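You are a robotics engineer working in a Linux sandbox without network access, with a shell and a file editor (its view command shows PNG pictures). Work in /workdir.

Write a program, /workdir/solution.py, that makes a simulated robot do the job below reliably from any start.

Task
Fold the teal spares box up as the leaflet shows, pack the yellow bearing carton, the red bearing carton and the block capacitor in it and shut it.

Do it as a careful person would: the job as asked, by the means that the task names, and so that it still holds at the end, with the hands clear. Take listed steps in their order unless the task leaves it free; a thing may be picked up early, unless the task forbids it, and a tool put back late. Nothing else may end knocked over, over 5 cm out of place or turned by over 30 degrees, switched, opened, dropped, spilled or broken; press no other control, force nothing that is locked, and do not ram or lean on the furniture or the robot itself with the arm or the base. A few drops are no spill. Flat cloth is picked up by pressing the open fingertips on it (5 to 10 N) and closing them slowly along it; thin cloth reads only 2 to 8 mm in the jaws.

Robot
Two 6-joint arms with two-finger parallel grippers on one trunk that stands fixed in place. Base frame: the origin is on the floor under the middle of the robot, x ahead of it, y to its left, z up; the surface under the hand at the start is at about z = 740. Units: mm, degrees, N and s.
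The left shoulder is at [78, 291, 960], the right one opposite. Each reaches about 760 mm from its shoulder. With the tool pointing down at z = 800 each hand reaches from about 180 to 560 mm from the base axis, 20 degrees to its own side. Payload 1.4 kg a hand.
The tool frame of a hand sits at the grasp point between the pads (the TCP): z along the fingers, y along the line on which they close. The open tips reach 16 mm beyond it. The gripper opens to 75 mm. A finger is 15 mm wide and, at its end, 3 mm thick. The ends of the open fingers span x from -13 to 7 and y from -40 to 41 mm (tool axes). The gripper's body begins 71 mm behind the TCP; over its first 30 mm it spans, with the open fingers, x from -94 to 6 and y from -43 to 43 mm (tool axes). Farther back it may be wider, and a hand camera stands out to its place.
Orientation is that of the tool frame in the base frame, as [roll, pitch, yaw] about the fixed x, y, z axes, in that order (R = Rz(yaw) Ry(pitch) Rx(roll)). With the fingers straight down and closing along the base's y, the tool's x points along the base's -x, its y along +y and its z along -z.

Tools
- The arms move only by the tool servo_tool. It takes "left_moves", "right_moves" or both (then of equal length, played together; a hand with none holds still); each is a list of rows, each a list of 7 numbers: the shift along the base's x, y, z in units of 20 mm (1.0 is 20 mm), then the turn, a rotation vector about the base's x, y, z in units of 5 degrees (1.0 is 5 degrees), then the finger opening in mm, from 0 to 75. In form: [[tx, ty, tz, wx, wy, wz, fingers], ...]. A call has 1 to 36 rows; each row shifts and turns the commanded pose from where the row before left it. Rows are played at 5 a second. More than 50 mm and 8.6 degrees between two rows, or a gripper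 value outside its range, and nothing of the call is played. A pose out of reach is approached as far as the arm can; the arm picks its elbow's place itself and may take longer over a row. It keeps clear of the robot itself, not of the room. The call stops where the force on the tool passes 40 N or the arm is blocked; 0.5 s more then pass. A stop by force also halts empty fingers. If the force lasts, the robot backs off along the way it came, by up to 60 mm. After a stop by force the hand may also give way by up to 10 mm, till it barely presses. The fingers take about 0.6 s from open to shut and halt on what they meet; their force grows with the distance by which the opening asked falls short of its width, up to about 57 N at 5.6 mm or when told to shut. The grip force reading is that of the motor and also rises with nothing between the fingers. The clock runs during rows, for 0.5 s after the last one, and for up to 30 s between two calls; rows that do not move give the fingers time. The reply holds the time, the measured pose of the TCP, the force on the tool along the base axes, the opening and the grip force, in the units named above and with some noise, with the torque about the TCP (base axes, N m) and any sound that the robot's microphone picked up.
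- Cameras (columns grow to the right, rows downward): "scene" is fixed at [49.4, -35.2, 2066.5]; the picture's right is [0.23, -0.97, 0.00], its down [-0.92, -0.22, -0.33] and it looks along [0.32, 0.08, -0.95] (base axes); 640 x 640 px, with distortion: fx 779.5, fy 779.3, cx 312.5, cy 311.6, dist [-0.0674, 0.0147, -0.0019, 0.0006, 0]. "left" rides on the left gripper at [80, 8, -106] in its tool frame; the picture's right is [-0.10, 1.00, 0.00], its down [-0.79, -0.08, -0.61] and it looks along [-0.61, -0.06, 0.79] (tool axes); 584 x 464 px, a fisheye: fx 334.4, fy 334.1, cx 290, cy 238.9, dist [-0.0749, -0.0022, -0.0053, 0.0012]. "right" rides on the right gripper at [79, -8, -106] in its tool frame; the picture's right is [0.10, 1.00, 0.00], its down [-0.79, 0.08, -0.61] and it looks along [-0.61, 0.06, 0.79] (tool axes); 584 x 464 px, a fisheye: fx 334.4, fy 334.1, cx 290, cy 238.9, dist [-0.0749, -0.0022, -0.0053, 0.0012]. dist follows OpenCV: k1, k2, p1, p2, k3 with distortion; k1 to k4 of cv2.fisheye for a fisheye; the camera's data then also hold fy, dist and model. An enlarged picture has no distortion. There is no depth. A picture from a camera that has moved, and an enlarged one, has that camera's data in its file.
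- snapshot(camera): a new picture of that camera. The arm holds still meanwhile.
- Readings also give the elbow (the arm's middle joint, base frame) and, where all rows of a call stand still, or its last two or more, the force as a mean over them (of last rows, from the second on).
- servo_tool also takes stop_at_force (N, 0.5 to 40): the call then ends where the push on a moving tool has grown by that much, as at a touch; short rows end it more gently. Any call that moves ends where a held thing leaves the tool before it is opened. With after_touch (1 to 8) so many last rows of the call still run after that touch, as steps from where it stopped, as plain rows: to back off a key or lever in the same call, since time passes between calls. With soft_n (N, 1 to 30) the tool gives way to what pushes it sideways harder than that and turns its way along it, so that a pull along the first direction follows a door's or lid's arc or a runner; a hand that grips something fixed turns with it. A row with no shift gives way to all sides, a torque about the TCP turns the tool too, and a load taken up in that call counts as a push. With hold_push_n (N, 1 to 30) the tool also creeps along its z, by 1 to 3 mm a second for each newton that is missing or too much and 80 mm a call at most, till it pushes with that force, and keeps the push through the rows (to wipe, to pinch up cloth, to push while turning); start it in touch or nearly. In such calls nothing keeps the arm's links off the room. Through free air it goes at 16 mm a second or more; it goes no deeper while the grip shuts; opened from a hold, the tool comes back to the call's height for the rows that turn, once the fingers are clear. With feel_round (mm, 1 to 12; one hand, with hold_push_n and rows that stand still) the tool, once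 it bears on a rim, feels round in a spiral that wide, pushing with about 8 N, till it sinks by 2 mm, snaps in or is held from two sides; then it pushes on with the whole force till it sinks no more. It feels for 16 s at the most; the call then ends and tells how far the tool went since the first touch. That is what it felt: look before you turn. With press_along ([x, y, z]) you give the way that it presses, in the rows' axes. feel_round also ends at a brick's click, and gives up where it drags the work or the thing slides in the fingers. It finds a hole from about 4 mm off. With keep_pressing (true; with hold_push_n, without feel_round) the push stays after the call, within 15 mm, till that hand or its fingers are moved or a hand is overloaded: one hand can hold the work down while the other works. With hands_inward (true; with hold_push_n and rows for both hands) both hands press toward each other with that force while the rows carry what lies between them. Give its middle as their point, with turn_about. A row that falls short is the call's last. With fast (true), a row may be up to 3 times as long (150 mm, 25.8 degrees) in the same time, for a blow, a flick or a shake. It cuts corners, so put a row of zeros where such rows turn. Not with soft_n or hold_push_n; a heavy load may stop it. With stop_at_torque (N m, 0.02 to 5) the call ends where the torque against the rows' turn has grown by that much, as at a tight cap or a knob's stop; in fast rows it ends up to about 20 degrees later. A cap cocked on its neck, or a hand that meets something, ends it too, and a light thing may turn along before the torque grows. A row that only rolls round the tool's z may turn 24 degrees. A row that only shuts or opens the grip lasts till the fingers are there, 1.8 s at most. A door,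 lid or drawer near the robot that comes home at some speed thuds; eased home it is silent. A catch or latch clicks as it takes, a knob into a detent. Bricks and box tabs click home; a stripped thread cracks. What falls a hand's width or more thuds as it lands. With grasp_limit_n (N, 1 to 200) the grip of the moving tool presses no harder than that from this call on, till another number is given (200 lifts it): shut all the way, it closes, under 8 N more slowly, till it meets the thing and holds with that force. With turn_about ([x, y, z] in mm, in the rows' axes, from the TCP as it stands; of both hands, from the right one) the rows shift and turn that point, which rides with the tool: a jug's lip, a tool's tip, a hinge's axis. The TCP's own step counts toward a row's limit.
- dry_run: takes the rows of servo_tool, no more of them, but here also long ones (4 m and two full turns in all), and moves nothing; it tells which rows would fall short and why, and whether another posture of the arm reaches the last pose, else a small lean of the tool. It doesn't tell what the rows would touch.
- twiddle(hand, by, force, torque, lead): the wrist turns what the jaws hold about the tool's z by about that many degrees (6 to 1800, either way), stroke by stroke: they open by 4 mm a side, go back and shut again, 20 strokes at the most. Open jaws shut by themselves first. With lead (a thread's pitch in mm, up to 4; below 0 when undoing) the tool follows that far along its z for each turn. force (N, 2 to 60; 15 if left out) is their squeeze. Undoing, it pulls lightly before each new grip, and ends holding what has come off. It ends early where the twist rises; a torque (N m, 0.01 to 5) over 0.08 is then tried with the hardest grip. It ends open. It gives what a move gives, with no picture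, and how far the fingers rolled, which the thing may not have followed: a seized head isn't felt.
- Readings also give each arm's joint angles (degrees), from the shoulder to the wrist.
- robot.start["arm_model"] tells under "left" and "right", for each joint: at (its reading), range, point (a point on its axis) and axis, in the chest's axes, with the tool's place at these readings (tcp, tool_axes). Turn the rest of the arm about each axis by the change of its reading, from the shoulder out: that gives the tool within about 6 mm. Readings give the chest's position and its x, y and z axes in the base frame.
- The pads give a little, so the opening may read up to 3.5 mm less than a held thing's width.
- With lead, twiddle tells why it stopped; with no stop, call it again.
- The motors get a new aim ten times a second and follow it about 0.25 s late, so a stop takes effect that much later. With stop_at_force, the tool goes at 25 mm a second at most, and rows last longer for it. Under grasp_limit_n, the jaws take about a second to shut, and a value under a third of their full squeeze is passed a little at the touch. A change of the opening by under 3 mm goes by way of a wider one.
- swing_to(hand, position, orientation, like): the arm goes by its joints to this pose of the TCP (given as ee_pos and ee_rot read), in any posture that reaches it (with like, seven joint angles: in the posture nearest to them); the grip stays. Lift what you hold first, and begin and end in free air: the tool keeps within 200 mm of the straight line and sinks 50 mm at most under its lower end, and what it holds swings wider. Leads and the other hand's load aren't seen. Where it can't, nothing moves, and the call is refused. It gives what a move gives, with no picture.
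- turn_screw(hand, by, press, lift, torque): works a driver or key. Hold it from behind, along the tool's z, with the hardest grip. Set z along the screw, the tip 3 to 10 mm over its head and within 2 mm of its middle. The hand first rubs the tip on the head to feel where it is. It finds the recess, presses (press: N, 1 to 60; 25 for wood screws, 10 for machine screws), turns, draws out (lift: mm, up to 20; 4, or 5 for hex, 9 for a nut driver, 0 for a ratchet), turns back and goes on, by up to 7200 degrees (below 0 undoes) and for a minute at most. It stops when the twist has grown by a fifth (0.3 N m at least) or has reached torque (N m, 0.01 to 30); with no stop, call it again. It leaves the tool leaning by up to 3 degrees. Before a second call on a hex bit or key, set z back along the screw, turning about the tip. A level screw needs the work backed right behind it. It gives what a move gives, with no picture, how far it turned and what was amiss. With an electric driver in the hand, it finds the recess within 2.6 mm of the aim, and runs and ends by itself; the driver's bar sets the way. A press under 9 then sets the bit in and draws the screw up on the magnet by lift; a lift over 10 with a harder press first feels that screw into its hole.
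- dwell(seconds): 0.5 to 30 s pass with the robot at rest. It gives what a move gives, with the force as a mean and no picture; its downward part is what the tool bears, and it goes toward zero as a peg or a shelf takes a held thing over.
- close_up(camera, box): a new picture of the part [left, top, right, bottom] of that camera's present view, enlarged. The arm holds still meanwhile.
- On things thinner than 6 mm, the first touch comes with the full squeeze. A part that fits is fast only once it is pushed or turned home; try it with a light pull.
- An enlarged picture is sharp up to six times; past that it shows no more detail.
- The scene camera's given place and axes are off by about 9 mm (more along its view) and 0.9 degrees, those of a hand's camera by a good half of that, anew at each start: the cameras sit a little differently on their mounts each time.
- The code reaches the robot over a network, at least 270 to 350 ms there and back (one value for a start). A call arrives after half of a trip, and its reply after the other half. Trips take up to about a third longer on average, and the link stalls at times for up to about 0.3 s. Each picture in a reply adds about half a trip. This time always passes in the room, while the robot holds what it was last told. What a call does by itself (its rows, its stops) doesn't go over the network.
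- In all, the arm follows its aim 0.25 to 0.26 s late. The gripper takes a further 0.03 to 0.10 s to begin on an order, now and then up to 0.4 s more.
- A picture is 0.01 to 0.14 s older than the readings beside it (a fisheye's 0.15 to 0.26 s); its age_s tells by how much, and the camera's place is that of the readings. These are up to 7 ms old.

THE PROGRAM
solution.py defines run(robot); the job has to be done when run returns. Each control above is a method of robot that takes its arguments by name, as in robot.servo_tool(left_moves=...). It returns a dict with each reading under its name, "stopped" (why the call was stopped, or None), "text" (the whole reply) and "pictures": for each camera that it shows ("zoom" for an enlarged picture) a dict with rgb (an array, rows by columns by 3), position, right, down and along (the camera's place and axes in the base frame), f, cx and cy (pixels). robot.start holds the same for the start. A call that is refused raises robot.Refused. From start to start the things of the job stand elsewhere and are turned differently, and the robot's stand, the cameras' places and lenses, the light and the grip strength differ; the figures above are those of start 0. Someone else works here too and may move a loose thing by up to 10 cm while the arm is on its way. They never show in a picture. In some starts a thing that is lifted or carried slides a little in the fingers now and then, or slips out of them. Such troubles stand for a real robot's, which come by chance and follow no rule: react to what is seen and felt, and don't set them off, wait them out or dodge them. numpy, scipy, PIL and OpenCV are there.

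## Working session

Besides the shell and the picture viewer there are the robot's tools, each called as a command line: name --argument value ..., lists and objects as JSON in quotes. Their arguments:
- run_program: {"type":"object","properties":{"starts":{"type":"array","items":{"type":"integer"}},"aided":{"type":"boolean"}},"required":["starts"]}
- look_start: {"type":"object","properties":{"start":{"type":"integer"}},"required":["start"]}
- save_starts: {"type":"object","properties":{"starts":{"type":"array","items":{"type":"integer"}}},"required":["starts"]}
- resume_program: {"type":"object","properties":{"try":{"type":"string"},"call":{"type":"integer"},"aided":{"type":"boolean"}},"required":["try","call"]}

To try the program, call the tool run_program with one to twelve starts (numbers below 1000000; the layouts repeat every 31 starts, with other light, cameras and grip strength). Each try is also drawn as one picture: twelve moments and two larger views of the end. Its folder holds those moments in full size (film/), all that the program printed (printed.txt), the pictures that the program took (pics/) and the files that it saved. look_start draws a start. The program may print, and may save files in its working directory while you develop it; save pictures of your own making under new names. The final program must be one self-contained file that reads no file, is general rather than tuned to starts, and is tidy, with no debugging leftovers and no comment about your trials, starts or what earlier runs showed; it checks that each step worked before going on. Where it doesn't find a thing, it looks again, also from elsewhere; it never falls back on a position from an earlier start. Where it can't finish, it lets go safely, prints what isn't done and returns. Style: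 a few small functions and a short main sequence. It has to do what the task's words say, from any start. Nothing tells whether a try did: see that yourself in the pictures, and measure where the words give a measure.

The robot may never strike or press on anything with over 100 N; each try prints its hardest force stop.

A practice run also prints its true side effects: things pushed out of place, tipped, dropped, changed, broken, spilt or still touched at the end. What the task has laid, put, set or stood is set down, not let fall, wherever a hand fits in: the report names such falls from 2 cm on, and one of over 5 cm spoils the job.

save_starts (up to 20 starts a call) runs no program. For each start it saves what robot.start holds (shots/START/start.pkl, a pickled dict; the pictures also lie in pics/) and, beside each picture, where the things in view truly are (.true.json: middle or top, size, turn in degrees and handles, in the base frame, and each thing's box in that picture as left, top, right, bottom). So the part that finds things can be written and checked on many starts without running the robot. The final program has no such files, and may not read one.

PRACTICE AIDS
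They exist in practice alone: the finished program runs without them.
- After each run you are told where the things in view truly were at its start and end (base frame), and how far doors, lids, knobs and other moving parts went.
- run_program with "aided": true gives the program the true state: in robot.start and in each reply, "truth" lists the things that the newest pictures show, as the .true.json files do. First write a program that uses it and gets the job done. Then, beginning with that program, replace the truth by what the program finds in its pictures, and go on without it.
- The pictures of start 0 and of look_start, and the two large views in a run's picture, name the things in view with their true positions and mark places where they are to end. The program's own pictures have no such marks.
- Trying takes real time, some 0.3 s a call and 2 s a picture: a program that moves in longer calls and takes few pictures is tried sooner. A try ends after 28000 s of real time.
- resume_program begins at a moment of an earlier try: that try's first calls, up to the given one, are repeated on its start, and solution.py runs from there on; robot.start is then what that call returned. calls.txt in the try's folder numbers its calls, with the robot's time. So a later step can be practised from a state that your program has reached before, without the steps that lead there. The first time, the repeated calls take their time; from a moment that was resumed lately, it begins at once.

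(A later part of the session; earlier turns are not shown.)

```bash
cd /workdir && cat src/c_cell.py
```

```text
# ---------------------------------------------------------------- moving and looking

CRUISE = TABLE + 85
HOMES = {"left": Way(aim((330, 290, CRUISE + 60), 180), OPEN), "right": Way(aim((330, -290, CRUISE + 60), 180), OPEN)}


def other_hand(hand):
    return HANDS[hand == "left"]


def leaflet_gap(points, free=0.0):
    """How far points are from the corner of the table where the leaflet stands; up to x = free it is known not to."""
    return np.maximum(max(free, 570) + 0.3 * (points[..., 2] - TABLE) - points[..., 0], -30 - points[..., 1])


def comfort(hand, poses, free=0.0):
    """How far, in about mm, an arm stays from its joints' limits, the trunk, the wall and the leaflet at each pose."""
    points = balls(hand, solve(hand, np.asarray(poses)))
    gaps = np.min([np.maximum(points[..., 0] - 165, points[..., 2] - 885), 550 - points[..., 1], leaflet_gap(points, free)], 0)
    return np.minimum(2 * joint_margins(hand, poses), (gaps - BALLS[:, 4]).min(-1))


def route(hand, start, end, height):
    """Way points from one free pose to another, above a height where they lie apart."""
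    if np.linalg.norm((end.pose - start.pose)[:2, 3]) < 12 and np.linalg.norm(turn_between(start.pose, end.pose)) < 12:
        return line(start, end, 25)
    first, last = (shift(UP * max(height - way.pose[2, 3], 0)) @ way.pose for way in (start, end))
    joints = solve(hand, np.array([first, last]), 17)
    count = int(max(np.linalg.norm((last - first)[:3, 3]) / 40, np.linalg.norm(np.ptp(joints, axis=0)[3:]) / 8)) + 1
    ways = [Way(first, start.width)]
    for share in np.arange(1, count + 1) / count:
        pose = chain(hand, joints[0] + share * (joints[1] - joints[0]))[6]
        pose[:3, 3] = blend(first, last, share)[:3, 3]
        ways.append(Way(pose, end.width))
    return line(start, ways[0], 25) + ways[1:] + line(ways[-1], end, 20)


def side_by_side(routes):
    """The way points of the hands as pairs; a hand that is done waits."""
    length = max(map(len, routes.values()))
    return [{hand: ways[min(step, len(ways) - 1)] for hand, ways in routes.items()} for step in range(length)]


class Cell:
    """The robot and what it knows of the box."""

    def __init__(self, robot):
        self.robot = robot
        self.arms = {hand: Arm(hand, robot.start) for hand in HANDS}
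        self.box = Tracker(self.arms)
        self.holder = None
        self.carrier = None
        self.items = {}
        self.clicks = 0
        self.trouble = None

    def play(self, routes, grip=200):
        """Play the hands' way points together."""
        rows = {hand: [] for hand in routes}
        for ways in side_by_side(routes):
            parts = {hand: self.arms[hand].rows(way) for hand, way in ways.items()}
            for hand, part in parts.items():
                rows[hand] += part + [[0] * 6 + part[0][6:]] * (max(map(len, parts.values())) - len(part))
        for first in range(0, max(map(len, rows.values())), 36):
            moves = {hand + "_moves": part[first:first + 36] for hand, part in rows.items()}
            reply = self.robot.servo_tool(**moves, grasp_limit_n=grip)
            for arm in self.arms.values():
                arm.read(reply)
            self.robot.played(self, routes, first + 36 >= max(map(len, rows.values())))  #dbg
            self.clicks += reply["text"].count("click")
            if reply["stopped"]:
                for arm in self.arms.values():
                    arm.restart()
                raise Trouble("a move was stopped: " + reply["stopped"])
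            for hand in routes:
                if f"{hand} hand out of reach" in reply["text"]:
                    self.arms[hand].adrift = True
                    raise Trouble(f"the {hand} hand could not get where it should")

    def move(self, plans, step=6.0, wait=0, grip=200):
        """Move hands in step through way points, by so many mm a row; a holding hand leans against the other's push."""
        if self.holder and self.holder not in plans:
            hold, (ways,) = self.arms[self.holder].way, plans.values()
            plans = {**plans, self.holder: [hold._replace(push=np.r_[-way.push[:2] / 2, hold.push[2:]]) for way in ways]}
        routes = {hand: [self.arms[hand].way] for hand in plans}
        for goals in side_by_side(plans):
            count = max(steps_between(routes[hand][-1], goal, step) for hand, goal in goals.items())
            for hand, goal in goals.items():
                routes[hand] += between(routes[hand][-1], goal, count)
        self.play({hand: ways[1:] + ways[-1:] * wait for hand, ways in routes.items()}, grip)

    def settle(self, arm):
        """In free air, make the robot's command a known one again by naming it outright."""
        arm.restart()
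        angles = Rotation.from_matrix(arm.command[:3, :3]).as_euler("xyz", degrees=True)
        with suppress(self.robot.Refused):
            arm.read(self.robot.swing_to(hand=arm.name, position=arm.command[:3, 3].tolist(), orientation=angles.tolist()))
            arm.adrift = False

    def room(self, stages):
        """The routes for stages of goals, and how near the arms come to each other on them."""
        now = {hand: arm.way for hand, arm in self.arms.items()}
        plans, passed = [], []
        for goals in stages:
            plans.append({hand: route(hand, now[hand], goal, CRUISE) for hand, goal in goals.items()})
            for ways in side_by_side(plans[-1]):
                now.update(ways)
                passed.append([solve(hand, now[hand].pose) for hand in HANDS])
        return clearance(*np.moveaxis(passed, 1, 0)).min(), plans

    def travel(self, **goals):
        """Take free hands to poses in free air, together or in turn, as keeps the arms apart."""
        for hand in goals:
            if self.arms[hand].adrift:
                self.settle(self.arms[hand])
        turns = [{hand: goal} for hand, goal in goals.items()]
        choices = [[goals], turns, turns[::-1]]
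        if len(goals) == 2:
            choices += [[{hand: HOMES[hand]}] + order for hand, order in zip(goals, (turns[::-1], turns))]
        options = []
        for stages in choices:
            options.append(self.room(stages))
            if options[-1][0] > 22:
                break
        for routes in max(options, key=lambda option: option[0])[1]:
            self.play({hand: ways + ways[-1:] for hand, ways in routes.items()})

    def send(self, hand, goal):
        """Take one hand to a pose and the other out of its way."""
        self.travel(**{hand: goal, other_hand(hand): HOMES[other_hand(hand)]})

    def picture(self, camera):
        return View(self.robot.snapshot(camera=camera)["pictures"][camera])

    def look(self, hand, guesses=()):
        """Bring the box's shape up to date from a hand's camera."""
        view = self.picture(hand)
        self.robot.looking(self, hand, view, guesses)  #dbg
        self.box.update(self.arms[hand], view, guesses)
        self.robot.looked(self, hand)  #dbg

    def sight(self, hand):
        """The box's frame as a hand finds it now; it has to be about where it was expected."""
        expected = self.box.place
        self.look(hand)
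        if np.linalg.norm((self.box.place - expected) * [1, 1, 2.6]) > 40:
            raise Trouble("the box is not where it was")
        return self.box.frame


def way_in(frame, pose, width, force=(0, 0, 0), finger=0.0):
    """A way point from a pose and force in a frame, both meant for a point so far along the jaws."""
    pose, force = frame @ pose, frame[:3, :3] @ force
    return Way(pose @ shift([0, -finger, 0]), width, np.r_[force, np.cross(pose[:3, 1] * finger, force)])


def overlooking(hand, point):
    """The way point of an open hand at a point, with its camera toward its shoulder."""
    x, y, _ = SHOULDERS[hand] - point
    return Way(aim(point, np.degrees(np.arctan2(y, x)), np.interp(np.hypot(x, y), [420, 600], [0, 28])), OPEN)


def raised(way, height):
    return Way(shift(UP * height) @ way.pose, way.width)


def press_down(cell, goals):
    """Lower hands gently on to what lies under them and build up their push."""
    cell.move({hand: [raised(way, 9)] for hand, way in goals.items()}, step=16)
    cell.move({hand: [raised(way, 0), way._replace(push=way.push / 6), way] for hand, way in goals.items()}, step=3.5)


def let_go(cell, hands, height):
    """Ease the hands' push off where they stand, and lift them."""
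    plans, cell.holder = {}, None
    for hand in hands:
        arm = cell.arms[hand]
        eased = raised(arm.way, 0)
        eased.pose[:2, 3] = arm.pose[:2, 3]
        plans[hand] = [eased, raised(eased, 6), raised(eased, height)]
    cell.move(plans, step=18)


def withdraw(cell):
    """Set down what a hand still carries, let go of whatever the hands touch, and lift them straight up."""
    carrier, cell.carrier, cell.holder = cell.arms.get(cell.carrier), None, None
    if carrier and carrier.width > 20:
        with suppress(Trouble):
            cell.move({carrier.name: [raised(Way(carrier.pose, 0), TABLE + 2 - carrier.pose[2, 3])]}, wait=2, grip=30)
    plans = {}
    for hand, arm in cell.arms.items():
        eased = Way(arm.pose, min(arm.width + 12, OPEN))
        plans[hand] = [eased._replace(width=arm.way.width), eased, eased, raised(eased, max(CRUISE - eased.pose[2, 3], 0))]
    cell.move(plans, step=10)


@contextmanager
def recovering(cell):
    """Go on after something that fails, with both hands withdrawn."""
    try:
        yield
    except Trouble as trouble:
        cell.robot.say("TROUBLE", trouble, getattr(cell.box, "last", ""))  #dbg
        cell.robot.film()  #dbg
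        cell.trouble = trouble
        with suppress(Trouble):
            withdraw(cell)


def persist(cell, action, check, tries=4):
    """Repeat an action till a check shows that it has worked."""
    for _ in range(tries):
        cell.trouble = Trouble("it did not come out as it should")
        with recovering(cell):
            action()
        with recovering(cell):
            if check():
                return
        cell.robot.say("AGAIN") if tries < 10 else 0  #dbg
    raise cell.trouble


def survey(cell, hand, guesses=()):
    """Look at the box from where a hand is, or else from high above it with either hand."""
    with suppress(Trouble):
        return cell.look(hand, guesses)
    cell.robot.say("SURVEY", cell.box.last)  #dbg
    with suppress(Trouble):
        cell.send(hand, overlooking(hand, carry(cell.box.frame, (0, 0, 190))))
        return cell.look(hand, guesses)
    cell.send(other_hand(hand), overlooking(other_hand(hand), carry(cell.box.frame, (0, 0, 190))))
    return cell.look(other_hand(hand), guesses)


def sweep(cell, hand, ways, stride):
    """Lead a hand along an arc, a stride ahead of where it has got to, and push harder when it falls behind."""
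    last, done, effort = len(ways) - 1, 0, 1.0
    for _ in range(last // stride + 12):
        target = min(done + stride, last)
        middle = ways[(done + target + 1) // 2]
        push = middle.push * min(effort, 22 / np.linalg.norm(middle.push[:3]))
        cell.move({hand: [middle._replace(push=push), ways[target]._replace(push=push)]}, step=9)
        done = np.argmin([np.linalg.norm((way.pose - cell.arms[hand].pose)[:3, 3]) for way in ways])
        cell.robot.say("   sweep", target, done, effort)  #dbg
        if done > target + 70:
            raise Trouble("a finger slipped off a panel")
        if done >= last - 3 or (done >= last - 7 and effort > 1.15):
            return
        effort = np.clip(effort + (target - done - 1) / (3 * stride), 0.8, 2.6)
    raise Trouble("a panel would not bend far enough")


def learn_mount(cell, hand):
    """Learn a camera's place on its hand from the fingers seen against the blank."""
    arm = cell.arms[hand]
    for spot in ((0, 0), (0, 0), (-30, 0), (30, 0), (0, 25), (0, -25), (190, 0)):
        with recovering(cell):
            cell.send(hand, overlooking(hand, carry(cell.box.frame, (*spot, 55))))
        zoom = cell.robot.close_up(camera=hand, box=[130, 95, 460, 390])["pictures"]["zoom"]
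        mount = fit_mount(zoom, np.linalg.inv(arm.read_pose) @ camera_pose(zoom))
        if mount is not None:
            cell.robot.say("mount", hand, mount[:3, 3], spot)  #dbg
            arm.mount = mount
            return
        view = cell.picture(hand)
        cell.box.expect_place(search_box([(view, cell.box.eye(arm, view))], cell.box.shape, np.arange(-180, 180, 4)))
    raise Trouble("the fingers were not seen against the blank")


def find_box(cell):
    """Find the flat blank in the first pictures, then with each hand from near by."""
    views = [(View(picture), camera_pose(picture)) for picture in cell.robot.start["pictures"].values()]
    cell.box.expect_place(search_box(views, cell.box.shape, np.arange(-180, 180, 4)))
    for hand in HANDS:
        learn_mount(cell, hand)
        survey(cell, hand)


# ---------------------------------------------------------------- sliding the blank

PRESS_SPOTS = [(0, 0), (-45, 0), (-150, 0), (-150, 45), (-150, -45), (95, 0), (170, 0), (225, 0),
               (0, 100), (0, -100), (-95, 100), (-95, -100), (92, 100), (92, -100)]
TABLE_NEAR = 280


def swept_by(path):
    """The points of the table that the flat blank covers along a path."""
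    points = np.r_[RIM_POINTS[::2], np.pad(PRESS_SPOTS, ((0, 0), (0, 1)))]
    return np.concatenate([carry(on_table(place), points) for place in path])


def slide_path(start, goal):
    """Places from a start to a goal, in a bow that keeps the lid's end from swinging out toward the leaflet."""
    goal = np.r_[goal[:2], start[2] + wrap(goal[2] - start[2])]
    straight = np.linspace(start, goal, int(np.linalg.norm((goal - start) * [1, 1, 2.6]) / 10) + 2)
    bow = np.outer(np.sin(np.linspace(0, np.pi, len(straight))), [-0.55, -0.83, 0])
    known = swept_by([start, goal])[:, :2] + 6
    for depth in range(0, 200, 10):
        path = straight + depth * bow
        points = swept_by(path[::2])
        if (points[leaflet_gap(points) < 0, None, :2] < known).all(-1).any(-1).all() or path[:, 0].min() < 290:
            break
    return path


def pressing(hand, points):
    """Poses of a hand that presses on these points, leaning toward its shoulder where they are far."""
    reach = points - SHOULDERS[hand]
    leans = np.interp(np.hypot(reach[:, 0], reach[:, 1]), [400, 520], [0, 14])
    return np.array([aim(point, 180, 0, lean, np.degrees(np.arctan2(-y, -x)))
                     for point, lean, (x, y, _) in zip(points, leans, reach)])


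def plan_stroke(path):
    """How far along a path two hands can take the blank at best, and by which spots."""
    frames = np.array([on_table(place) for place in path])
    spots = np.c_[PRESS_SPOTS, np.full(len(PRESS_SPOTS), CARD)]
    tracks = [frames[:, :3, :3] @ spot + frames[:, :3, 3] for spot in spots]
    poses = {hand: np.array([pressing(hand, track) for track in tracks]) for hand in HANDS}
    joints = {hand: solve(hand, poses[hand]) for hand in HANDS}
    usable = {hand: (joint_margins(hand, poses[hand]) > 10) & (np.array(tracks)[..., 0] > TABLE_NEAR) for hand in HANDS}
    best = (0, 0, None, None)
    for left, right in np.ndindex(len(spots), len(spots)):
        span = np.linalg.norm(spots[left] - spots[right])
        if span > 165 and usable["left"][left, 0] and usable["right"][right, 0]:
            good = usable["left"][left] & usable["right"][right] & (clearance(joints["left"][left], joints["right"][right]) > 24)
            merit = min(span, 300) - abs(spots[left][1]) - abs(spots[right][1])
            best = max(best, (np.argmin(np.r_[good, False]), merit, left, right), key=lambda choice: choice[:2])
    if best[0] < 2:
        raise Trouble("the blank cannot be reached with both hands")
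    return best[0], dict(zip(HANDS, (spots[best[2]], spots[best[3]])))


def slide(cell, goal, force=14.0):
    """Take the flat blank one stroke toward a place by pressing on it with both hands."""
    start = cell.box.place
    beyond = goal + [0, 0, np.clip(0.6 * wrap(goal[2] - start[2]), -14, 14)]
    path = slide_path(start, beyond)
    count, spots = plan_stroke(path)
    cell.robot.say("slide", start, path[count - 1], count, len(path), *spots.values())  #dbg
    cell.travel(**{hand: Way(shift(UP * 40) @ pressing(hand, carry(cell.box.frame, [spot]))[0], 0) for hand, spot in spots.items()})
    landing, stroke = {}, {}
    for hand, spot in spots.items():
        cell.sight(hand)
        track = np.array([carry(on_table(place), spot) for place in np.linspace(cell.box.place - start, [0, 0, 0], count) + path[:count]])
        poses, ahead = pressing(hand, track), np.gradient(track, axis=0)
        pushes = force * (0.62 * ahead / np.linalg.norm(ahead, axis=1)[:, None] - UP)
        landing[hand] = Way(poses[0], 0, np.r_[-force * UP, 0, 0, 0])
        stroke[hand] = [Way(pose, 0, np.r_[push, 0, 0, 0]) for pose, push in zip(poses, pushes)]
        stroke[hand] += stroke[hand][-1:] + [landing[hand]._replace(pose=poses[-1])]
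    press_down(cell, landing)
    cell.box.expect_place(path[count - 1])
    cell.play(stroke)
    let_go(cell, HANDS, 40)
    survey(cell, "left")
```

```bash
cd /workdir && cat src/d_fold.py
```

```text
# ---------------------------------------------------------------- folding

def crease_moment(angle):
    """N mm for each mm of a crease's length, while it is bent for the first time."""
    return np.interp(angle, [0, 10, 28, 60, 90, 180], [0, 1.1, 2.05, 1.65, 1.3, 1.15])


def along_and_normal(angle):
    return heading(angle)[:2], heading(angle + 90)[:2]


class Section:
    """A hand that works across one crease, in the upright plane through a point of it."""

    def __init__(self, cell, name, hand, camera, pitch=0):
        self.cell, self.name, self.hand, self.frame = cell, name, hand, cell.box.frame
        panel = PANELS[name]
        self.camera, self.pitch, self.out = panel.out + camera, pitch, panel.out
        self.hinge = np.array([*panel.hinge, 6.3 * abs(np.sin(np.radians(pitch)))])
        self.outer = np.sign(aim((0, 0, 0), self.camera)[:3, 1] @ heading(self.out))
        outline = np.array(panel.outline) - panel.hinge
        self.length = 46.5 if name == "inner wall" else (outline @ heading(self.out)[:2]).max()
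        self.span = np.ptp(outline @ heading(self.out + 90)[:2])

    def finger(self, side, spot, lean, width, force=(0, 0), opening=None):
        """The way point with the outer (1) or inner (-1) finger's end at a spot (outward, up), leaning outward."""
        plane = np.stack([heading(self.out), UP], 1)
        pose = aim(self.hinge + plane @ spot, self.camera, self.pitch, lean, self.out)
        return way_in(self.frame, pose, width if opening is None else opening, plane @ force, side * self.outer * width / 2)

    def poker(self, spot, force=(0, 0)):
        """The way point with the shut fingers' end at a spot."""
        return self.finger(0, spot, 4, 0, force)

    def pushing(self, angle, share=1.0):
        """The way point that bends the panel at an angle: on its edge up to upright, then on its back."""
        along, normal = along_and_normal(angle)
        on_back = np.interp(angle, [75, 100], [0, 1])
        radius = self.length - 11 * on_back
        spot = CARD / 2 * ([0, 1] - normal) + radius * along + (1 - on_back) * np.array([3.5, -5]) - 2.5 * on_back * normal
        dip = np.interp(angle, [8, 20, 30, 60, 100, 180], [-8, 0, 6, 10, 14, 85])
        force = crease_moment(max(angle, 22)) * self.span / radius / np.sin(np.radians(max(angle, 22) - dip))
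        return self.poker(spot, -share * force * heading(dip)[:2])

    def move(self, ways, **how):
        self.cell.move({self.hand: ways}, **how)

    def look(self):
        self.frame = self.cell.sight(self.hand)


def nip(cell, *job, lean=18):
    """Press the blank down with one finger and lift a panel's edge with the other, till it stays a little raised."""
    work = Section(cell, *job)
    width = min(work.length + 27, OPEN)
    level = np.degrees(CARD / width)
    cell.send(work.hand, work.finger(-1, (-22, 62), level, width))
    work.look()
    landing = work.finger(-1, (-22, CARD), level, width)._replace(push=np.r_[-18 * UP, 0, 0, 0])
    press_down(cell, {work.hand: landing})
    felt = cell.arms[work.hand].pose @ np.linalg.inv(landing.pose)
    cell.robot.say("   felt", (cell.arms[work.hand].pose - landing.pose)[:3, 3], np.linalg.inv(cell.box.frame)[:3, :3] @ turn_between(landing.pose, cell.arms[work.hand].pose))  #dbg

    def pinching(angle, force, opening, both=0.0):
        way = work.finger(-1, (-22, CARD), angle, work.length + 21.5 + angle / 9, force, opening)
        return Way(felt @ way.pose @ turn([0, min(angle + 18, 0) * 0.6, 0]), opening, way.push - np.r_[both * UP, 0, 0, 0])

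    work.move([landing._replace(pose=felt @ landing.pose, push=pinching(level, (0, -18), 0, 5).push)])
    work.move([pinching(level, (-1, -18), 0, 5)], wait=4, grip=8)
    work.move([pinching(level, (-4, -20), 0, 5)] + [pinching(angle, (-6, -25), 0) for angle in np.arange(-4, -lean - 1, -7)], grip=15)
    work.move([pinching(-lean, (0, -force), OPEN) for force in (15, 5, 1)]
              + [work.finger(-1, (-22, 55), -8, work.length + 20, opening=OPEN)], step=13)
    cell.box.expect_angle(work.name, 11, 3)


def take_hold(cell, hand, start, hold, force):
    """Bring one hand to the start of its work, and hold the blank down with the other."""
    other, (spot, *posture) = other_hand(hand), hold
    pose = aim((*spot, CARD), *posture)
    cell.travel(**{hand: start, other: raised(way_in(cell.box.frame, pose, 0), 62)})
    press_down(cell, {other: way_in(cell.sight(other), pose, 0, (0, 0, -force))})
    cell.holder = other


def push_over(cell, job, hold, goal, seconds, force):
    """Push a raised edge toward its crease till the panel stands, then bend it on to a goal and keep it there a while."""
    work = Section(cell, *job)
    take_hold(cell, work.hand, work.poker((work.length + 11, 62)), hold, 20)
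    work.look()
    start, free = cell.box.angle(work.name), min(goal - 35, 100)
    ways = [work.pushing(angle) for angle in np.r_[20:70, 70:goal + 1:1.5] if angle > min(start, 90) - 10]
    if start < 30:
        press_down(cell, {work.hand: work.poker((work.length + 11, 0), (0, -2))})
        work.move([work.poker((work.length + 3, 0.5), (-push, -1.5)) for push in (0.5, 3, 6)]
                  + [work.pushing(angle) for angle in (8, 8, 12, 16, 20)], step=3)
    else:
        work.move([work.poker((work.length + 11, 30)), raised(ways[0], 0)], step=10)
    sweep(cell, work.hand, ways, 11)
    work.move([work.pushing(goal, force / np.linalg.norm(work.pushing(goal).push[:3]))], wait=5 * seconds)
    work.move([work.pushing(angle, 0.3) for angle in np.linspace(goal, free, 6)] + [work.pushing(free, 0)]
              + [work.poker((22 + 100 - free, height)) for height in (40, 70)], step=11)
    cell.box.expect_angle(work.name, min(0.61 * goal - 5 + seconds / 5, 96), 5)
    for name, panel in PANELS.items():
        if panel.parent == work.name:
            cell.box.expect_angle(name, -5, 5)
    let_go(cell, [cell.holder], 62)


def turn_ear(cell, name, hand, flip, hold):
    """Clamp an ear from above and turn it in, far past square."""
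    panel = PANELS[name]
    sense, side = -np.sign(panel.hinge[0] * panel.hinge[1]), np.sign(panel.hinge[1])
    corner = np.array([panel.hinge[0], 76.5 * side, 0])
    start = np.clip(cell.box.angle(name), 30, 90)

    def clamping(angle, width, rise=0.0):
        toward = panel.out + sense * angle
        return way_in(cell.box.frame, aim(corner + 43 * heading(toward) + (30 + rise) * UP, toward + flip), width)

    def astride(rise):
        ear = carry(panel_poses(cell.box.shape)[NAMES.index(name)], corner + 43 * heading(panel.out) + (0, 38 * side, CARD / 2))
        way = clamping(start, 54, rise)
        across = way.pose[:3, 1]
        return way._replace(pose=shift(across * (across @ (ear - way.pose[:3, 3]))) @ way.pose)

    take_hold(cell, hand, astride(45), hold, 10)
    cell.sight(hand)
    cell.move({hand: [astride(25), astride(0)]}, step=9, wait=1)
    cell.move({hand: [clamping(start, 0)]}, wait=3, grip=30)
    cell.move({hand: [clamping(angle, 0, 1.5) for angle in np.linspace(start, 156, 24)]}, wait=30, grip=30)
    cell.move({hand: [clamping(angle, 0) for angle in np.linspace(156, 88, 10)]}, grip=30)
    cell.move({hand: [clamping(88, 30), clamping(88, 30), clamping(88, 30, 45)]}, step=14)
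    cell.box.expect_angle(name, 87)
    let_go(cell, [cell.holder], 62)


def drag(cell, goal):
    """Clamp a standing side from above and take the box by it to a place."""
    def carrying(work):
        held = np.linalg.inv(work.frame) @ work.finger(0, (0, 26), 0, 0).pose
        return [on_table(place) @ held for place in slide_path(cell.box.place, goal)]

    work = max((Section(cell, f"{side} side", hand, camera, pitch) for side in HANDS if cell.box.angle(f"{side} side") > 60
                for hand in HANDS for camera in (90, -90) for pitch in (-20, 0, 20)),
               key=lambda work: min(comfort(work.hand, carrying(work)).min(), 45) - abs(work.pitch) / 4)
    cell.robot.say("drag", work.name, work.hand, work.camera - work.out, work.pitch, comfort(work.hand, carrying(work)).min())  #dbg
    cell.send(work.hand, work.finger(0, (0, 75), 0, 50))
    work.look()
    work.move([work.finger(0, (0, 60), 0, 50), work.finger(0, (0, 26), 0, 50)], step=12)
    work.move([work.finger(0, (0, 26), 0, 0)], wait=4, grip=45)
    work.move([Way(pose, 0) for pose in carrying(work)], step=14, wait=1, grip=45)
    cell.box.expect_place(goal)
    work.frame = cell.box.frame
    work.move([work.finger(0, (0, height), 0, 40) for height in (26, 26, 26, 75)], step=14)
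    survey(cell, work.hand)


def lifting(work, side, length, angle, lean, width, under):
    """The way point at which a leaning finger carries the end of a row of panels up about the first crease."""
    along, normal = along_and_normal(angle)
    spot = length * along + CARD / 2 * ([0, 1] - normal) - under * heading(90 - lean)[:2] + [3.5 * (side < 1), 0]
    force = crease_moment(0.75 * max(angle, 8)) * work.span / length
    return work.finger(side, spot, lean, width, force * normal - np.interp(angle, [0, 20, 50], [4, 3.5, 0]) * along)


def get_under(work, side, length, lean, width):
    press_down(work.cell, {work.hand: work.finger(side, (length + 10, 0.5), lean, width, (0, -2.5))})
    work.move([work.finger(side, (length + 3.5 * (side < 1) - 1, 1), lean, width, force) for force in ((-1, -2), (-3.5, -1))], step=3)


def rolling(work, angle):
    """The way point at which the inner finger rolls the inner wall over the top of the front wall."""
    along, normal = along_and_normal(90 + angle)
    spot = (-3.4, 49.5) + np.interp(angle, [50, 100], [24, 33]) * along - 4.8 * normal
    force = np.interp(angle, [0, 20, 45, 100, 150], [3, 6, 9.5, 6.5, 6]) * (normal - 0.2 * along)
    return work.finger(-1, spot, np.interp(angle, [90, 150], [20, -4]), np.interp(angle, [90, 150], [45, 34]), force)


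def roll_strip(work):
    """Push the raised strip up and over the ears with the inner finger."""
    box = work.cell.box
    edge = carry(np.linalg.inv(box.frame) @ panel_poses(box.shape)[NAMES.index("inner wall")], (-173, 0, 0)) - work.hinge
    length = np.clip(np.linalg.norm(edge) + 2, 75, 100)
    ways = [lifting(work, -1, length, angle, np.interp(angle, [40, 80], [24, 20]), np.interp(angle, [45, 85], [0, 45]),
                    np.interp(angle, [4, 60, 90], [6, 14, 25])) for angle in range(4, 91) if angle > min(box.angle("front wall"), 80) - 10]
    if box.angle("front wall") < 14:
        get_under(work, -1, length + 1.5, 24, 0)
    else:
        work.move([work.finger(-1, (111, 62), 24, 0), raised(ways[0], 0)], step=10)
    sweep(work.cell, work.hand, ways, 12)
    sweep(work.cell, work.hand, [rolling(work, angle) for angle in range(0, 151)], 18)


def fold_front(cell, job, hold):
    """Roll the front wall over, squeeze its two walls together till the tabs click home, and press its top down."""
    work = Section(cell, *job)
    rolled = cell.box.angle("front wall") > 75 and cell.box.angle("wall top") + cell.box.angle("inner wall") > 140
    take_hold(cell, work.hand, work.finger(0, (-10, 75), -14, 50) if rolled else work.finger(-1, (111, 62), 24, 0), hold, 22)
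    work.look()
    if rolled:
        work.move([work.finger(0, (-10, height), -14, 50) for height in (66, 24)], step=10)
    else:
        roll_strip(work)
    work.move([work.finger(-1, (-19, 20), -14, 30, (3, -5))], wait=1)
    work.move([work.finger(0, (-1, 22), -14, 0, (0, -4))], wait=6, grip=35)
    work.move([work.finger(0, (1, 22), -22, 0, (0, -7))], wait=3, grip=20)
    work.move([work.finger(0, (-1, height), -14, 40) for height in (22, 22, 22, 70)], step=14)
    if cell.clicks:
        work.move([work.finger(0, (-4.5, 70), 0, 0)], wait=2)
        press_down(cell, {work.hand: work.finger(0, (-4.5, 51), 0, 0, (0, -14))})
        work.move([work.finger(0, (-4.5, height), 0, 0) for height in (51, 75)], step=14)
    let_go(cell, [cell.holder], 62)
    for name in ("front wall", "wall top", "inner wall", "left side", "right side", "left front ear", "right front ear"):
        cell.box.expect_angle(name, 90, 1)


def on_lid(wall, lid, far, under=0.0):
    """A spot so far along the lid and so far under its middle plane, with the back wall and the lid at these angles."""
    along, normal = along_and_normal(wall + lid)
    return (0, CARD / 2) + 48.2 * heading(wall)[:2] + far * along + under * normal


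def raise_lid(work):
    """Clamp the flap and swing the lid and the back wall up by it, till they stay raised."""
    flap = np.clip(work.cell.box.angle("flap"), 45, 62)

    def clamping(angle, width, rise=0.0, pull=0.0):
        along, normal = along_and_normal(angle)
        lean = 82 - flap - angle
        spot = on_lid(angle, 0, 133) + 17 * heading(angle + flap)[:2] + rise * heading(90 - lean)[:2]
        return work.finger(0, spot, lean, width, pull * (normal + 0.7 * along))

    work.move([clamping(0, 40, 45), clamping(0, 40)], step=10)
    work.move([clamping(0, 0)], wait=3, grip=40)
    work.move([clamping(angle, 0, 0, 1.5) for angle in range(3, 40, 3)], step=10, wait=15, grip=40)
    work.move([clamping(angle, 0) for angle in np.linspace(39, 15, 8)], step=12, grip=40)
    work.move([clamping(15, 44), clamping(15, 44), clamping(15, 44, 45)], step=12)
    work.move([work.finger(1, spot, 30, 70) for spot in ((240, 95), (192, 15))], step=14)


def lower_lid(work, clamp):
    """With the front wall clamped, fold the back wall up and the lid over, till the wings are inside."""
    cell = work.cell

    def closing(lid, far=112, width=70):
        along, normal = along_and_normal(90 + lid)
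        return work.finger(1, on_lid(90, lid, far, -3), 30, width, 180 / far * (normal - 0.2 * along))

    cell.travel(**{work.hand: work.finger(0, (210, 70), 24, 40), clamp.hand: clamp.finger(0, (-3.4, 75), 0, 40)})
    clamp.look()
    clamp.move([clamp.finger(0, (-3.4, height), 0, 40) for height in (66, 24)], step=10)
    clamp.move([clamp.finger(0, (-3.4, 24), 0, 0, (0, -4))], wait=3)
    cell.holder = clamp.hand
    work.look()
    raise_lid(work)
    sweep(cell, work.hand, [lifting(work, 1, 181, angle, 30, 70, 20) for angle in range(9, 91)], 10)
    work.move([closing(lid) for lid in range(0, 26, 5)], step=8)
    cell.holder = None
    clamp.move([clamp.finger(0, (-3.4, 24), 0, 26)] * 3 + [clamp.finger(0, (4, 56), 10, 26), clamp.finger(0, (110, 62), 10, 0)], step=14)
    work.move([closing(lid) for lid in range(30, 71, 5)], step=7, wait=10)
    cell.box.expect_angle("back wall", 88, 2)
    cell.box.expect_angle("lid", 71, 4)
    work.look()
    work.move([closing(70, 112 - 3.8 * step, 70 - 5 * step) for step in range(15)], wait=1)
    cell.box.expect_angle("lid", 73, 4)


def steer(cell, goals, bias):
    """Take both hands to way points under load, adding what they fall short by to their bias."""
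    for _ in range(3):
        cell.move({hand: [way._replace(pose=shift(bias[hand]) @ way.pose)] for hand, way in goals.items()}, step=4)
        misses = {hand: (way.pose - cell.arms[hand].pose)[:3, 3] for hand, way in goals.items()}
        cell.robot.say("   steer", *[misses[hand] @ cell.box.frame[:3, :3] for hand in goals])  #dbg
        if np.abs(list(misses.values())).max() < 1.5:
            return
        for hand, miss in misses.items():
            bias[hand] += miss


def tuck_flap(back, front):
    """Hold the lid nearly shut from behind, bend the flap in front just enough to go inside, and press the lid home."""
    cell, rest = back.cell, back.cell.box.angle("flap")

    def holding_lid(lid, lean, width=62, force=3.2, prop=0.0):
        way = back.finger(-1, on_lid(86, lid, 58, -2), lean, width + 2, force * along_and_normal(86 + lid)[1], opening=width)
        return way._replace(push=way.push + back.finger(1, (0, 0), lean, width, (-prop, 0)).push)

    def tucking(lid, flap, share=1.0, off=1.4):
        along, normal = along_and_normal(86 + lid + flap)
        force = share * np.interp(flap, [rest - 5, 98], [0, 6.5]) * normal
        return {front.hand: front.finger(1, on_lid(86, lid, 133) + 23 * along - off * normal, -25, 6, force, opening=0),
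                back.hand: holding_lid(lid, 104 - lid, prop=force[0])}

    back.move([holding_lid(73, 10, width) for width in range(0, 73, 6)] + [holding_lid(73, 10, 72)])
    back.move([holding_lid(73, 31, 72), holding_lid(73, 31, 72), holding_lid(72, 32, 67), holding_lid(72, 32)], wait=1)
    front.frame = back.frame
    front.move([tucking(72, rest - 10, off=16)[front.hand]], step=14, wait=1)
    front.look()
    bias = {hand: np.zeros(3) for hand in HANDS}
    for flap in np.linspace(rest - 12, 82, 4):
        steer(cell, tucking(72, flap), bias)
    for flap in (96, 102, 108, 114):
        steer(cell, tucking(72, flap), bias)
        goals = tucking(81, flap)
        cell.move({hand: [way._replace(pose=shift(bias[hand]) @ way.pose)] for hand, way in goals.items()}, step=4, wait=2)
        cell.robot.say("   high", (cell.arms[front.hand].pose - goals[front.hand].pose)[2, 3])  #dbg
        if (cell.arms[front.hand].pose - goals[front.hand].pose)[2, 3] < 6:
            break
    cell.move({hand: [way] for hand, way in tucking(81, 90, 0).items()}, step=3)
    front.move([front.finger(0, spot, -25, 0) for spot in ((-145, 70), (-140, 95), (-115, 85))], step=10)
    for lid, force in ((86, 0), (90, 2), (92.5, 2.5)):
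        cell.move({front.hand: [front.finger(0, on_lid(86, lid, 118, -2.5), -25, 0, (0, -force))],
                   back.hand: [holding_lid(lid, 106 - lid, force=2)]}, step=4, wait=1)
    cell.box.expect_angle("lid", 92, 4)
    cell.box.expect_angle("flap", 87, 1)
    let_go(cell, [back.hand], 60)
    let_go(cell, [front.hand], 60)
```

```bash
cd /workdir && cat src/e_items.py src/f_main.py
```

```text
# ---------------------------------------------------------------- the things to pack

# A thing's size, its place on the box's floor and a test of its colour, given as shares of the table's.
Item = namedtuple("Item", "size slot colour")
ITEMS = {
    "yellow bearing carton": Item((40, 40, 17), (-17, -30), lambda r, g, b: (b < 0.74 * r) & (g > 0.72 * r) & (r > 0.3)),
    "red bearing carton": Item((43, 43, 17), (-17, 30), lambda r, g, b: (g < 0.72 * r) & (r > 0.25)),
    "block capacitor": Item((47, 32, 20), (37, 0), lambda r, g, b: (b > 1.15 * r) & (g < 1.6 * r) & (r < 0.55))}
CUBOID = np.array(list(np.ndindex(2, 2, 2))) - [0.5, 0.5, 0]
FINE = np.stack(np.meshgrid(np.arange(150, 850, 1.5), np.arange(-580, 580, 1.5), [TABLE], indexing="ij"), -1)[:, :, 0]
# Where the left hand looks round from: x, y, height, the camera's heading and the pitch. The right one mirrors it.
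LOOKOUTS = [(330, 290, 160, 180, 0), (330, 130, 160, 160, -4), (400, 370, 160, 195, 8), (450, 190, 160, 165, 20)]
PARKING = [(x, y) for x in range(300, 571, 30) for y in range(-390, 391, 30)]
ELBOW_ROOM = 62
LOW, HIGH = 32, 68  # how high things are carried over the table, and over the box's walls


def centroid(outline):
    moments = cv2.moments(outline)
    return np.array([moments["m10"], moments["m01"]]) / moments["m00"]


def match_outline(blob, size, origin):
    """How well a block of a size, seen from origin, can cover a blob on the table's plane, and at what place."""
    def shadow(place):
        corners = carry(on_table(place), CUBOID * size) - origin
        return cv2.convexHull((origin + corners * (TABLE - origin[2]) / corners[:, 2:])[:, :2].astype("f4"))

    place, matches = np.r_[centroid(blob), 0], []
    for place[2] in range(0, 180, 3):
        place[:2] += centroid(blob) - centroid(shadow(place))
        common = cv2.intersectConvexConvex(blob, shadow(place))[0]
        matches.append((common / (cv2.contourArea(blob) + cv2.contourArea(shadow(place)) - common), *place))
    return max(matches)


def find_item(view, eye, item):
    """The best match (quality, x, y, heading) for a thing in a picture."""
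    rgb = cv2.GaussianBlur(view.picture["rgb"].astype("f4"), (0, 0), 0.7)
    coloured = item.colour(*np.moveaxis(rgb / np.median(rgb[view.teal < -0.08], 0), -1, 0))
    pixels = project(view.picture, eye, FINE)
    mask = cv2.morphologyEx((sample(coloured * view.lit, pixels) > 0.5).astype("u1"), cv2.MORPH_CLOSE, np.ones((5, 5)))
    mask = cv2.morphologyEx(mask, cv2.MORPH_OPEN, np.ones((3, 3)))
    blue = sample(rgb[..., 2], pixels)
    backdrop = sample((np.abs(view.teal) > 0.07) & ~coloured, pixels)
    matches = [(0, 0, 0, 0)]
    for contour in cv2.findContours(mask, cv2.RETR_LIST, cv2.CHAIN_APPROX_SIMPLE)[0]:
        hull = cv2.convexHull(contour)
        whole = (hull > 0).all() and (hull < np.subtract(mask.shape[::-1], 1)).all()
        if whole and 400 < cv2.contourArea(hull) < 3000 and min(cv2.minAreaRect(hull)[1]) > 14:
            inside = cv2.fillConvexPoly(np.zeros_like(mask), hull, 1)
            around = cv2.dilate(inside, np.ones((15, 15))) > cv2.dilate(inside, np.ones((5, 5)))
            dark, bright = np.percentile(blue[cv2.erode(inside, np.ones((7, 7))) > 0], [15, 95])
            if backdrop[around].mean() > 0.55 and mask[inside > 0].mean() > 0.55 and bright > 1.6 * dark + 10:
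                matches.append(match_outline(FINE[hull[:, 0, 1], hull[:, 0, 0], :2].astype("f4"), item.size, eye[:3, 3]))
    return max(matches)


def spot_item(cell, name, hand):
    """Bring a thing's place up to date from a hand's camera; False if it does not show."""
    view = cell.picture(hand)
    quality, *place = find_item(view, cell.box.eye(cell.arms[hand], view), ITEMS[name])
    cell.robot.say("   spot", name, hand, 100 * quality, np.array(place), cell.robot.item(name))  #dbg
    if quality > 0.7:
        cell.items[name] = np.array(place)
    return quality > 0.7


def place_of(cell, name):
    """Where a thing lies; if that is not known, both hands look round for it."""
    if name in cell.items or any(spot_item(cell, name, hand) for hand in HANDS):
        return cell.items[name]
    for x, y, height, camera, pitch in LOOKOUTS:
        for hand, sign in zip(HANDS, (1, -1)):
            cell.send(hand, Way(aim((x, sign * y, TABLE + height), sign * camera, pitch), OPEN))
            if spot_item(cell, name, hand):
                return cell.items[name]
    raise Trouble(f"the {name} was not found")


def find_items(cell):
    """Note the things that show plainly in the first pictures."""
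    views = [View(picture) for picture in cell.robot.start["pictures"].values()]
    for name, item in ITEMS.items():
        quality, *place = max(find_item(view, camera_pose(view.picture), item) for view in views)
        cell.robot.say("   first", name, 100 * quality, np.array(place), cell.robot.item(name))  #dbg
        if quality > 0.78:
            cell.items[name] = np.array(place)


def worth(margin):
    """What a margin of comfort counts: a lack of it much, plenty of it nothing more."""
    return np.minimum(np.minimum(8 * margin - 70, margin), 30)


def gripping(point, camera, pitch):
    return aim(np.add(point, UP * (3.5 + 6.3 * np.sin(np.radians(pitch)))), camera, pitch)


def locate(cell, name, hand, grip):
    """Look for a thing from above a grip, then from higher up, where glare falls elsewhere, then everywhere."""
    for pose in (shift(UP * 62) @ grip, shift(UP * 100) @ grip @ shift([30, 30, 0])):
        cell.send(hand, Way(pose, OPEN))
        if spot_item(cell, name, hand):
            return
    del cell.items[name]
    place_of(cell, name)


def others(cell, name):
    return np.reshape([place for other, place in cell.items.items() if other != name], (-1, 3))


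def best_grip(cell, name, hand, pitch):
    """The merit and the pose of the best grip on a thing, for a hand at a pitch."""
    x, y, angle = place_of(cell, name)
    walls, options = standing(cell.box.shape), []
    for quarter in range(4):
        grip = gripping((x, y, TABLE), angle + 90 * quarter, pitch)
        room = min(min(gap(walls, finger) - 16, gap(others(cell, name), finger) - 38) for finger in carry(grip, [(-4, 38, 0), (-4, -38, 0)]))
        merit = worth(comfort(hand, [grip, shift(UP * 80) @ grip], x + 45).min()) + 2 * min(room, 0)
        options.append((merit + 25 * (quarter % 2) * (ITEMS[name].size[0] != ITEMS[name].size[1]), grip))
    return max(options, key=lambda option: option[0])


def pick(cell, name, hand, pitch):
    """Look at a thing from near by till it is where it was expected, then grip it."""
    for _ in range(4):
        before, grip = cell.items[name], best_grip(cell, name, hand, pitch)[1]
        locate(cell, name, hand, grip)
        merit, seen = best_grip(cell, name, hand, pitch)
        if merit < -50 and np.linalg.norm((cell.items[name] - before)[:2]) > 25:
            break
        if np.linalg.norm((seen - grip)[:3, 3]) < 18 and np.linalg.norm(turn_between(grip, seen)) < 25:
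            way = Way(seen, OPEN)
            cell.move({hand: [raised(way, 50), raised(way, 26)]}, step=14)
            cell.move({hand: [way]}, wait=1)
            cell.carrier = hand
            cell.move({hand: [way._replace(width=0)]}, wait=5, grip=30)
            if not ITEMS[name].size[1] - 7 < cell.arms[hand].width < ITEMS[name].size[0] + 3:
                break
            return
    raise Trouble(f"the {name} was not gripped")


def set_down(cell, name, hand, drop):
    """Carry the held thing low to a pose of the hand, lower it till it rests and let go."""
    arm, walls, frame = cell.arms[hand], standing(cell.box.shape), cell.box.frame
    width = arm.width
    del cell.items[name]
    ways = route(hand, arm.way, Way(shift(UP * (TABLE + LOW - drop[2, 3])) @ drop, 0), TABLE + LOW)
    cell.move({hand: [raised(way, np.interp(gap(walls, way.pose[:3, 3]), [75, 120], [HIGH - LOW, 0])) for way in ways]}, step=30, wait=1, grip=30)
    if panel_at(carry(np.linalg.inv(frame), drop[:3, 3])) == NAMES.index("floor"):
        with suppress(Trouble):
            drop = cell.sight(hand) @ np.linalg.inv(frame) @ drop
    way = Way(drop, 0)
    cell.move({hand: [raised(way, 18)]}, step=12, grip=30)
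    cell.move({hand: [way, way._replace(push=np.r_[-3 * UP, 0, 0, 0])]}, step=4, wait=2, grip=30)
    if arm.width < width - 8:
        raise Trouble(f"the {name} slipped out of the fingers")
    cell.carrier = None
    cell.items[name] = np.r_[drop[:2, 3], np.degrees(np.arctan2(drop[1, 1], drop[0, 1]))]
    way = way._replace(width=width + 13)
    cell.move({hand: [way, way, way, raised(way, 25), raised(way, 62)]}, step=12)
    locate(cell, name, hand, drop)


def move_item(cell, name, drops, pitches):
    """Take a thing to the best of some drops, each a merit, a point and the camera's heading by hand."""
    options = []
    for hand in HANDS:
        for pitch in pitches:
            poses = np.array([gripping(point, cameras[hand], pitch) for _, point, cameras in drops])
            merits = worth(comfort(hand, poses)) + [merit for merit, _, _ in drops]
            options.append((merits.max() + best_grip(cell, name, hand, pitch)[0] - pitch / 6, hand, pitch, poses[merits.argmax()]))
    merit, hand, pitch, drop = max(options, key=lambda option: option[0])
    cell.robot.say("move", name, hand, pitch, merit, drop[:3, 3])  #dbg
    pick(cell, name, hand, pitch)
    set_down(cell, name, hand, drop)


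def parking_merit(cell, name, swept, point):
    """How free a point is of the blank's way and of the other things, and how well a hand reaches it."""
    room = min(gap(swept, point), gap(others(cell, name), point) - 25)
    return min(room - ELBOW_ROOM, (540 - gap(np.array(list(SHOULDERS.values())), point)) / 2, 20)


def park(cell, name, swept):
    """Put a thing where it is out of the way and in easy reach."""
    drops = []
    for point in PARKING:
        cameras = {hand: np.degrees(np.arctan2(*(shoulder[:2] - point)[::-1])) for hand, shoulder in SHOULDERS.items()}
        merit = 2 * parking_merit(cell, name, swept, point) - np.linalg.norm(place_of(cell, name)[:2] - point) / 15
        drops.append((merit, (*point, TABLE), cameras))
    move_item(cell, name, drops, (0, 15, 30, 45))


def clear_way(cell, places):
    """Park the things that lie where the blank goes on its way to some places, or too far off to be packed from there."""
    def in_the_way(name):
        point = place_of(cell, name)
        return gap(swept, point) < ELBOW_ROOM or gap(np.array(list(SHOULDERS.values())), point) > 540

    swept = swept_by(np.concatenate([slide_path(*leg)[::2] for leg in zip([cell.box.place, *places], places)] + [places]))
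    for name in [name for name in ITEMS if in_the_way(name)]:
        persist(cell, lambda: park(cell, name, swept), lambda: not in_the_way(name))


def packed(cell, name):
    """Whether a thing lies in the box, clear of where the flap and the wings go."""
    corners = carry(np.linalg.inv(cell.box.frame) @ on_table(place_of(cell, name)), CUBOID * ITEMS[name].size)
    return -52 < corners[:, 0].min() and corners[:, 0].max() < 74 and np.abs(corners[:, 1]).max() < 70


def put_in(cell, name):
    cameras = {"left": cell.box.shape[2] + 180, "right": cell.box.shape[2]}
    move_item(cell, name, [(0, carry(cell.box.frame, (*ITEMS[name].slot, CARD)), cameras)], (10, 22))


# ---------------------------------------------------------------- the job

# Where the box has to lie for the arms to reach their work: x, y and the heading of the lid.
STATIONS = np.array([[390.0, -60, -45], [362, -28, -25], [360, 45, -82], [360, 85, -82]])
# How far a panel is bent, for how many seconds and with what force, and the least angle that it has to keep.
Bend = namedtuple("Bend", "goal seconds force least")
SIDE, WING, FLAP = Bend(147, 16, 13, 83), Bend(170, 0, 7.5, 89), Bend(88, 0, 4, 35)
# For each panel: the station, the hand, its camera's side and its pitches for nipping and for pushing, and the other
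# hand's hold, which is a spot and a posture.
FLAPS = {
    "right side": (0, "right", -90, 0, -30, ((0, 10), -120, 0, 22, 180), SIDE),
    "left side": (1, "left", 90, 3, 0, ((0, -30), 0, 0, 12, -120), SIDE),
    "left wing": (3, "right", 90, 0, -30, ((200, -30), 150, 0, 22, 180), WING),
    "right wing": (3, "right", -90, -5, -30, ((200, 10), -120, 0, 22, 180), WING),
    "flap": (3, "right", -90, 5, 0, ((140, 0), 120, 0, 22, 180), FLAP)}
# For each ear: the hand, its camera's side and the other hand's hold.
EARS = {
    "left back ear": ("right", 0, ((-150, 0), -120, 0, 0, 0)),
    "right back ear": ("right", 180, ((-150, 0), -90, 0, 12, 180)),
    "left front ear": ("left", 0, ((160, 0), -150, 0, 0, 0)),
    "right front ear": ("left", 180, ((220, 0), -150, 0, 0, 0))}


def bring(cell, station):
    """Have the box lie at a station; while its front is still flat, nothing may lie in its way."""
    def there():
        miss = cell.box.place - STATIONS[station]
        return np.linalg.norm(miss[:2]) < 20 and abs(wrap(miss[2])) < 6

    if station < 3:
        clear_way(cell, STATIONS[station:3])
    if not there():
        move = drag if max(cell.box.angle(f"{side} side") for side in HANDS) > 60 else slide
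        persist(cell, lambda: move(cell, STATIONS[station]), there, tries=12)


def seen_angle(cell, hand, name):
    survey(cell, hand, [{name: angle} for angle in range(0, 101, 25)])
    return cell.box.angle(name)


def find(cell, _):
    find_items(cell)
    find_box(cell)


def fold_flap(cell, name):
    station, hand, camera, nip_pitch, pitch, hold, bend = FLAPS[name]

    def fold():
        bring(cell, station)
        if cell.box.angle(name) < 20:
            nip(cell, name, hand, camera, nip_pitch)
        push_over(cell, (name, hand, camera, pitch), hold, *bend[:3])

    persist(cell, fold, lambda: seen_angle(cell, hand, name) > bend.least)


def fold_ear(cell, name):
    def fold():
        bring(cell, 2)
        turn_ear(cell, name, *EARS[name])

    persist(cell, fold, lambda: seen_angle(cell, EARS[name][0], name) > 78)


def fold_wall(cell, name):
    strip = (name, "wall top", "inner wall")

    def fold():
        bring(cell, 2)
        if sum(map(cell.box.angle, strip)) < 22:
            nip(cell, "inner wall", "left", 90, 0, lean=32)
        fold_front(cell, (name, "left", 90, -15), ((40, 0), -120, 0, 22, -60))

    def locked():
        shapes = [(0, 0, 0), (10, 5, 15), (35, 5, 15), (50, 35, 25), (80, 65, 50)]
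        survey(cell, "left", [dict(zip(strip, shape)) for shape in shapes if cell.clicks < 2])
        return cell.clicks >= 2

    cell.clicks = 0
    persist(cell, fold, locked)


def pack(cell, name):
    persist(cell, lambda: put_in(cell, name), lambda: packed(cell, name), tries=5)


def shut(cell, name):
    def close():
        bring(cell, 3)
        back = Section(cell, "back wall", "right", -90, 20)
        lower_lid(back, Section(cell, "front wall", "left", 90, -24))
        tuck_flap(back, Section(cell, "back wall", "left", -90, -10))

    def stays_shut():
        cell.robot.dwell(seconds=5)
        shapes = [(0, 0), (25, 10), (48, 15), (48, 45), (86, 78)]
        survey(cell, "left", [{"back wall": wall, name: lid} for wall, lid in shapes])
        return cell.box.angle("back wall") + cell.box.angle(name) > 172

    persist(cell, close, stays_shut, tries=3)


STEPS = [("find", find, "box"), ("fold", fold_flap, "right side"), ("fold", fold_flap, "left side"),
         *[("fold", fold_ear, name) for name in EARS], ("fold", fold_wall, "front wall"),
         *[("fold", fold_flap, name) for name in ("left wing", "right wing", "flap")],
         *[("pack", pack, name) for name in ITEMS], ("shut", shut, "lid")]


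def run(robot):
    cell = Cell(robot)
    for number, (_, step, name) in enumerate(STEPS):
        try:
            step(cell, name)
        except Trouble as trouble:
            print(f"Stopped, as {trouble}. Not done:", ", ".join(f"{verb} the {name}" for verb, _, name in STEPS[number:]))
            break
    with recovering(cell):
        withdraw(cell)
        cell.travel(**HOMES)
```

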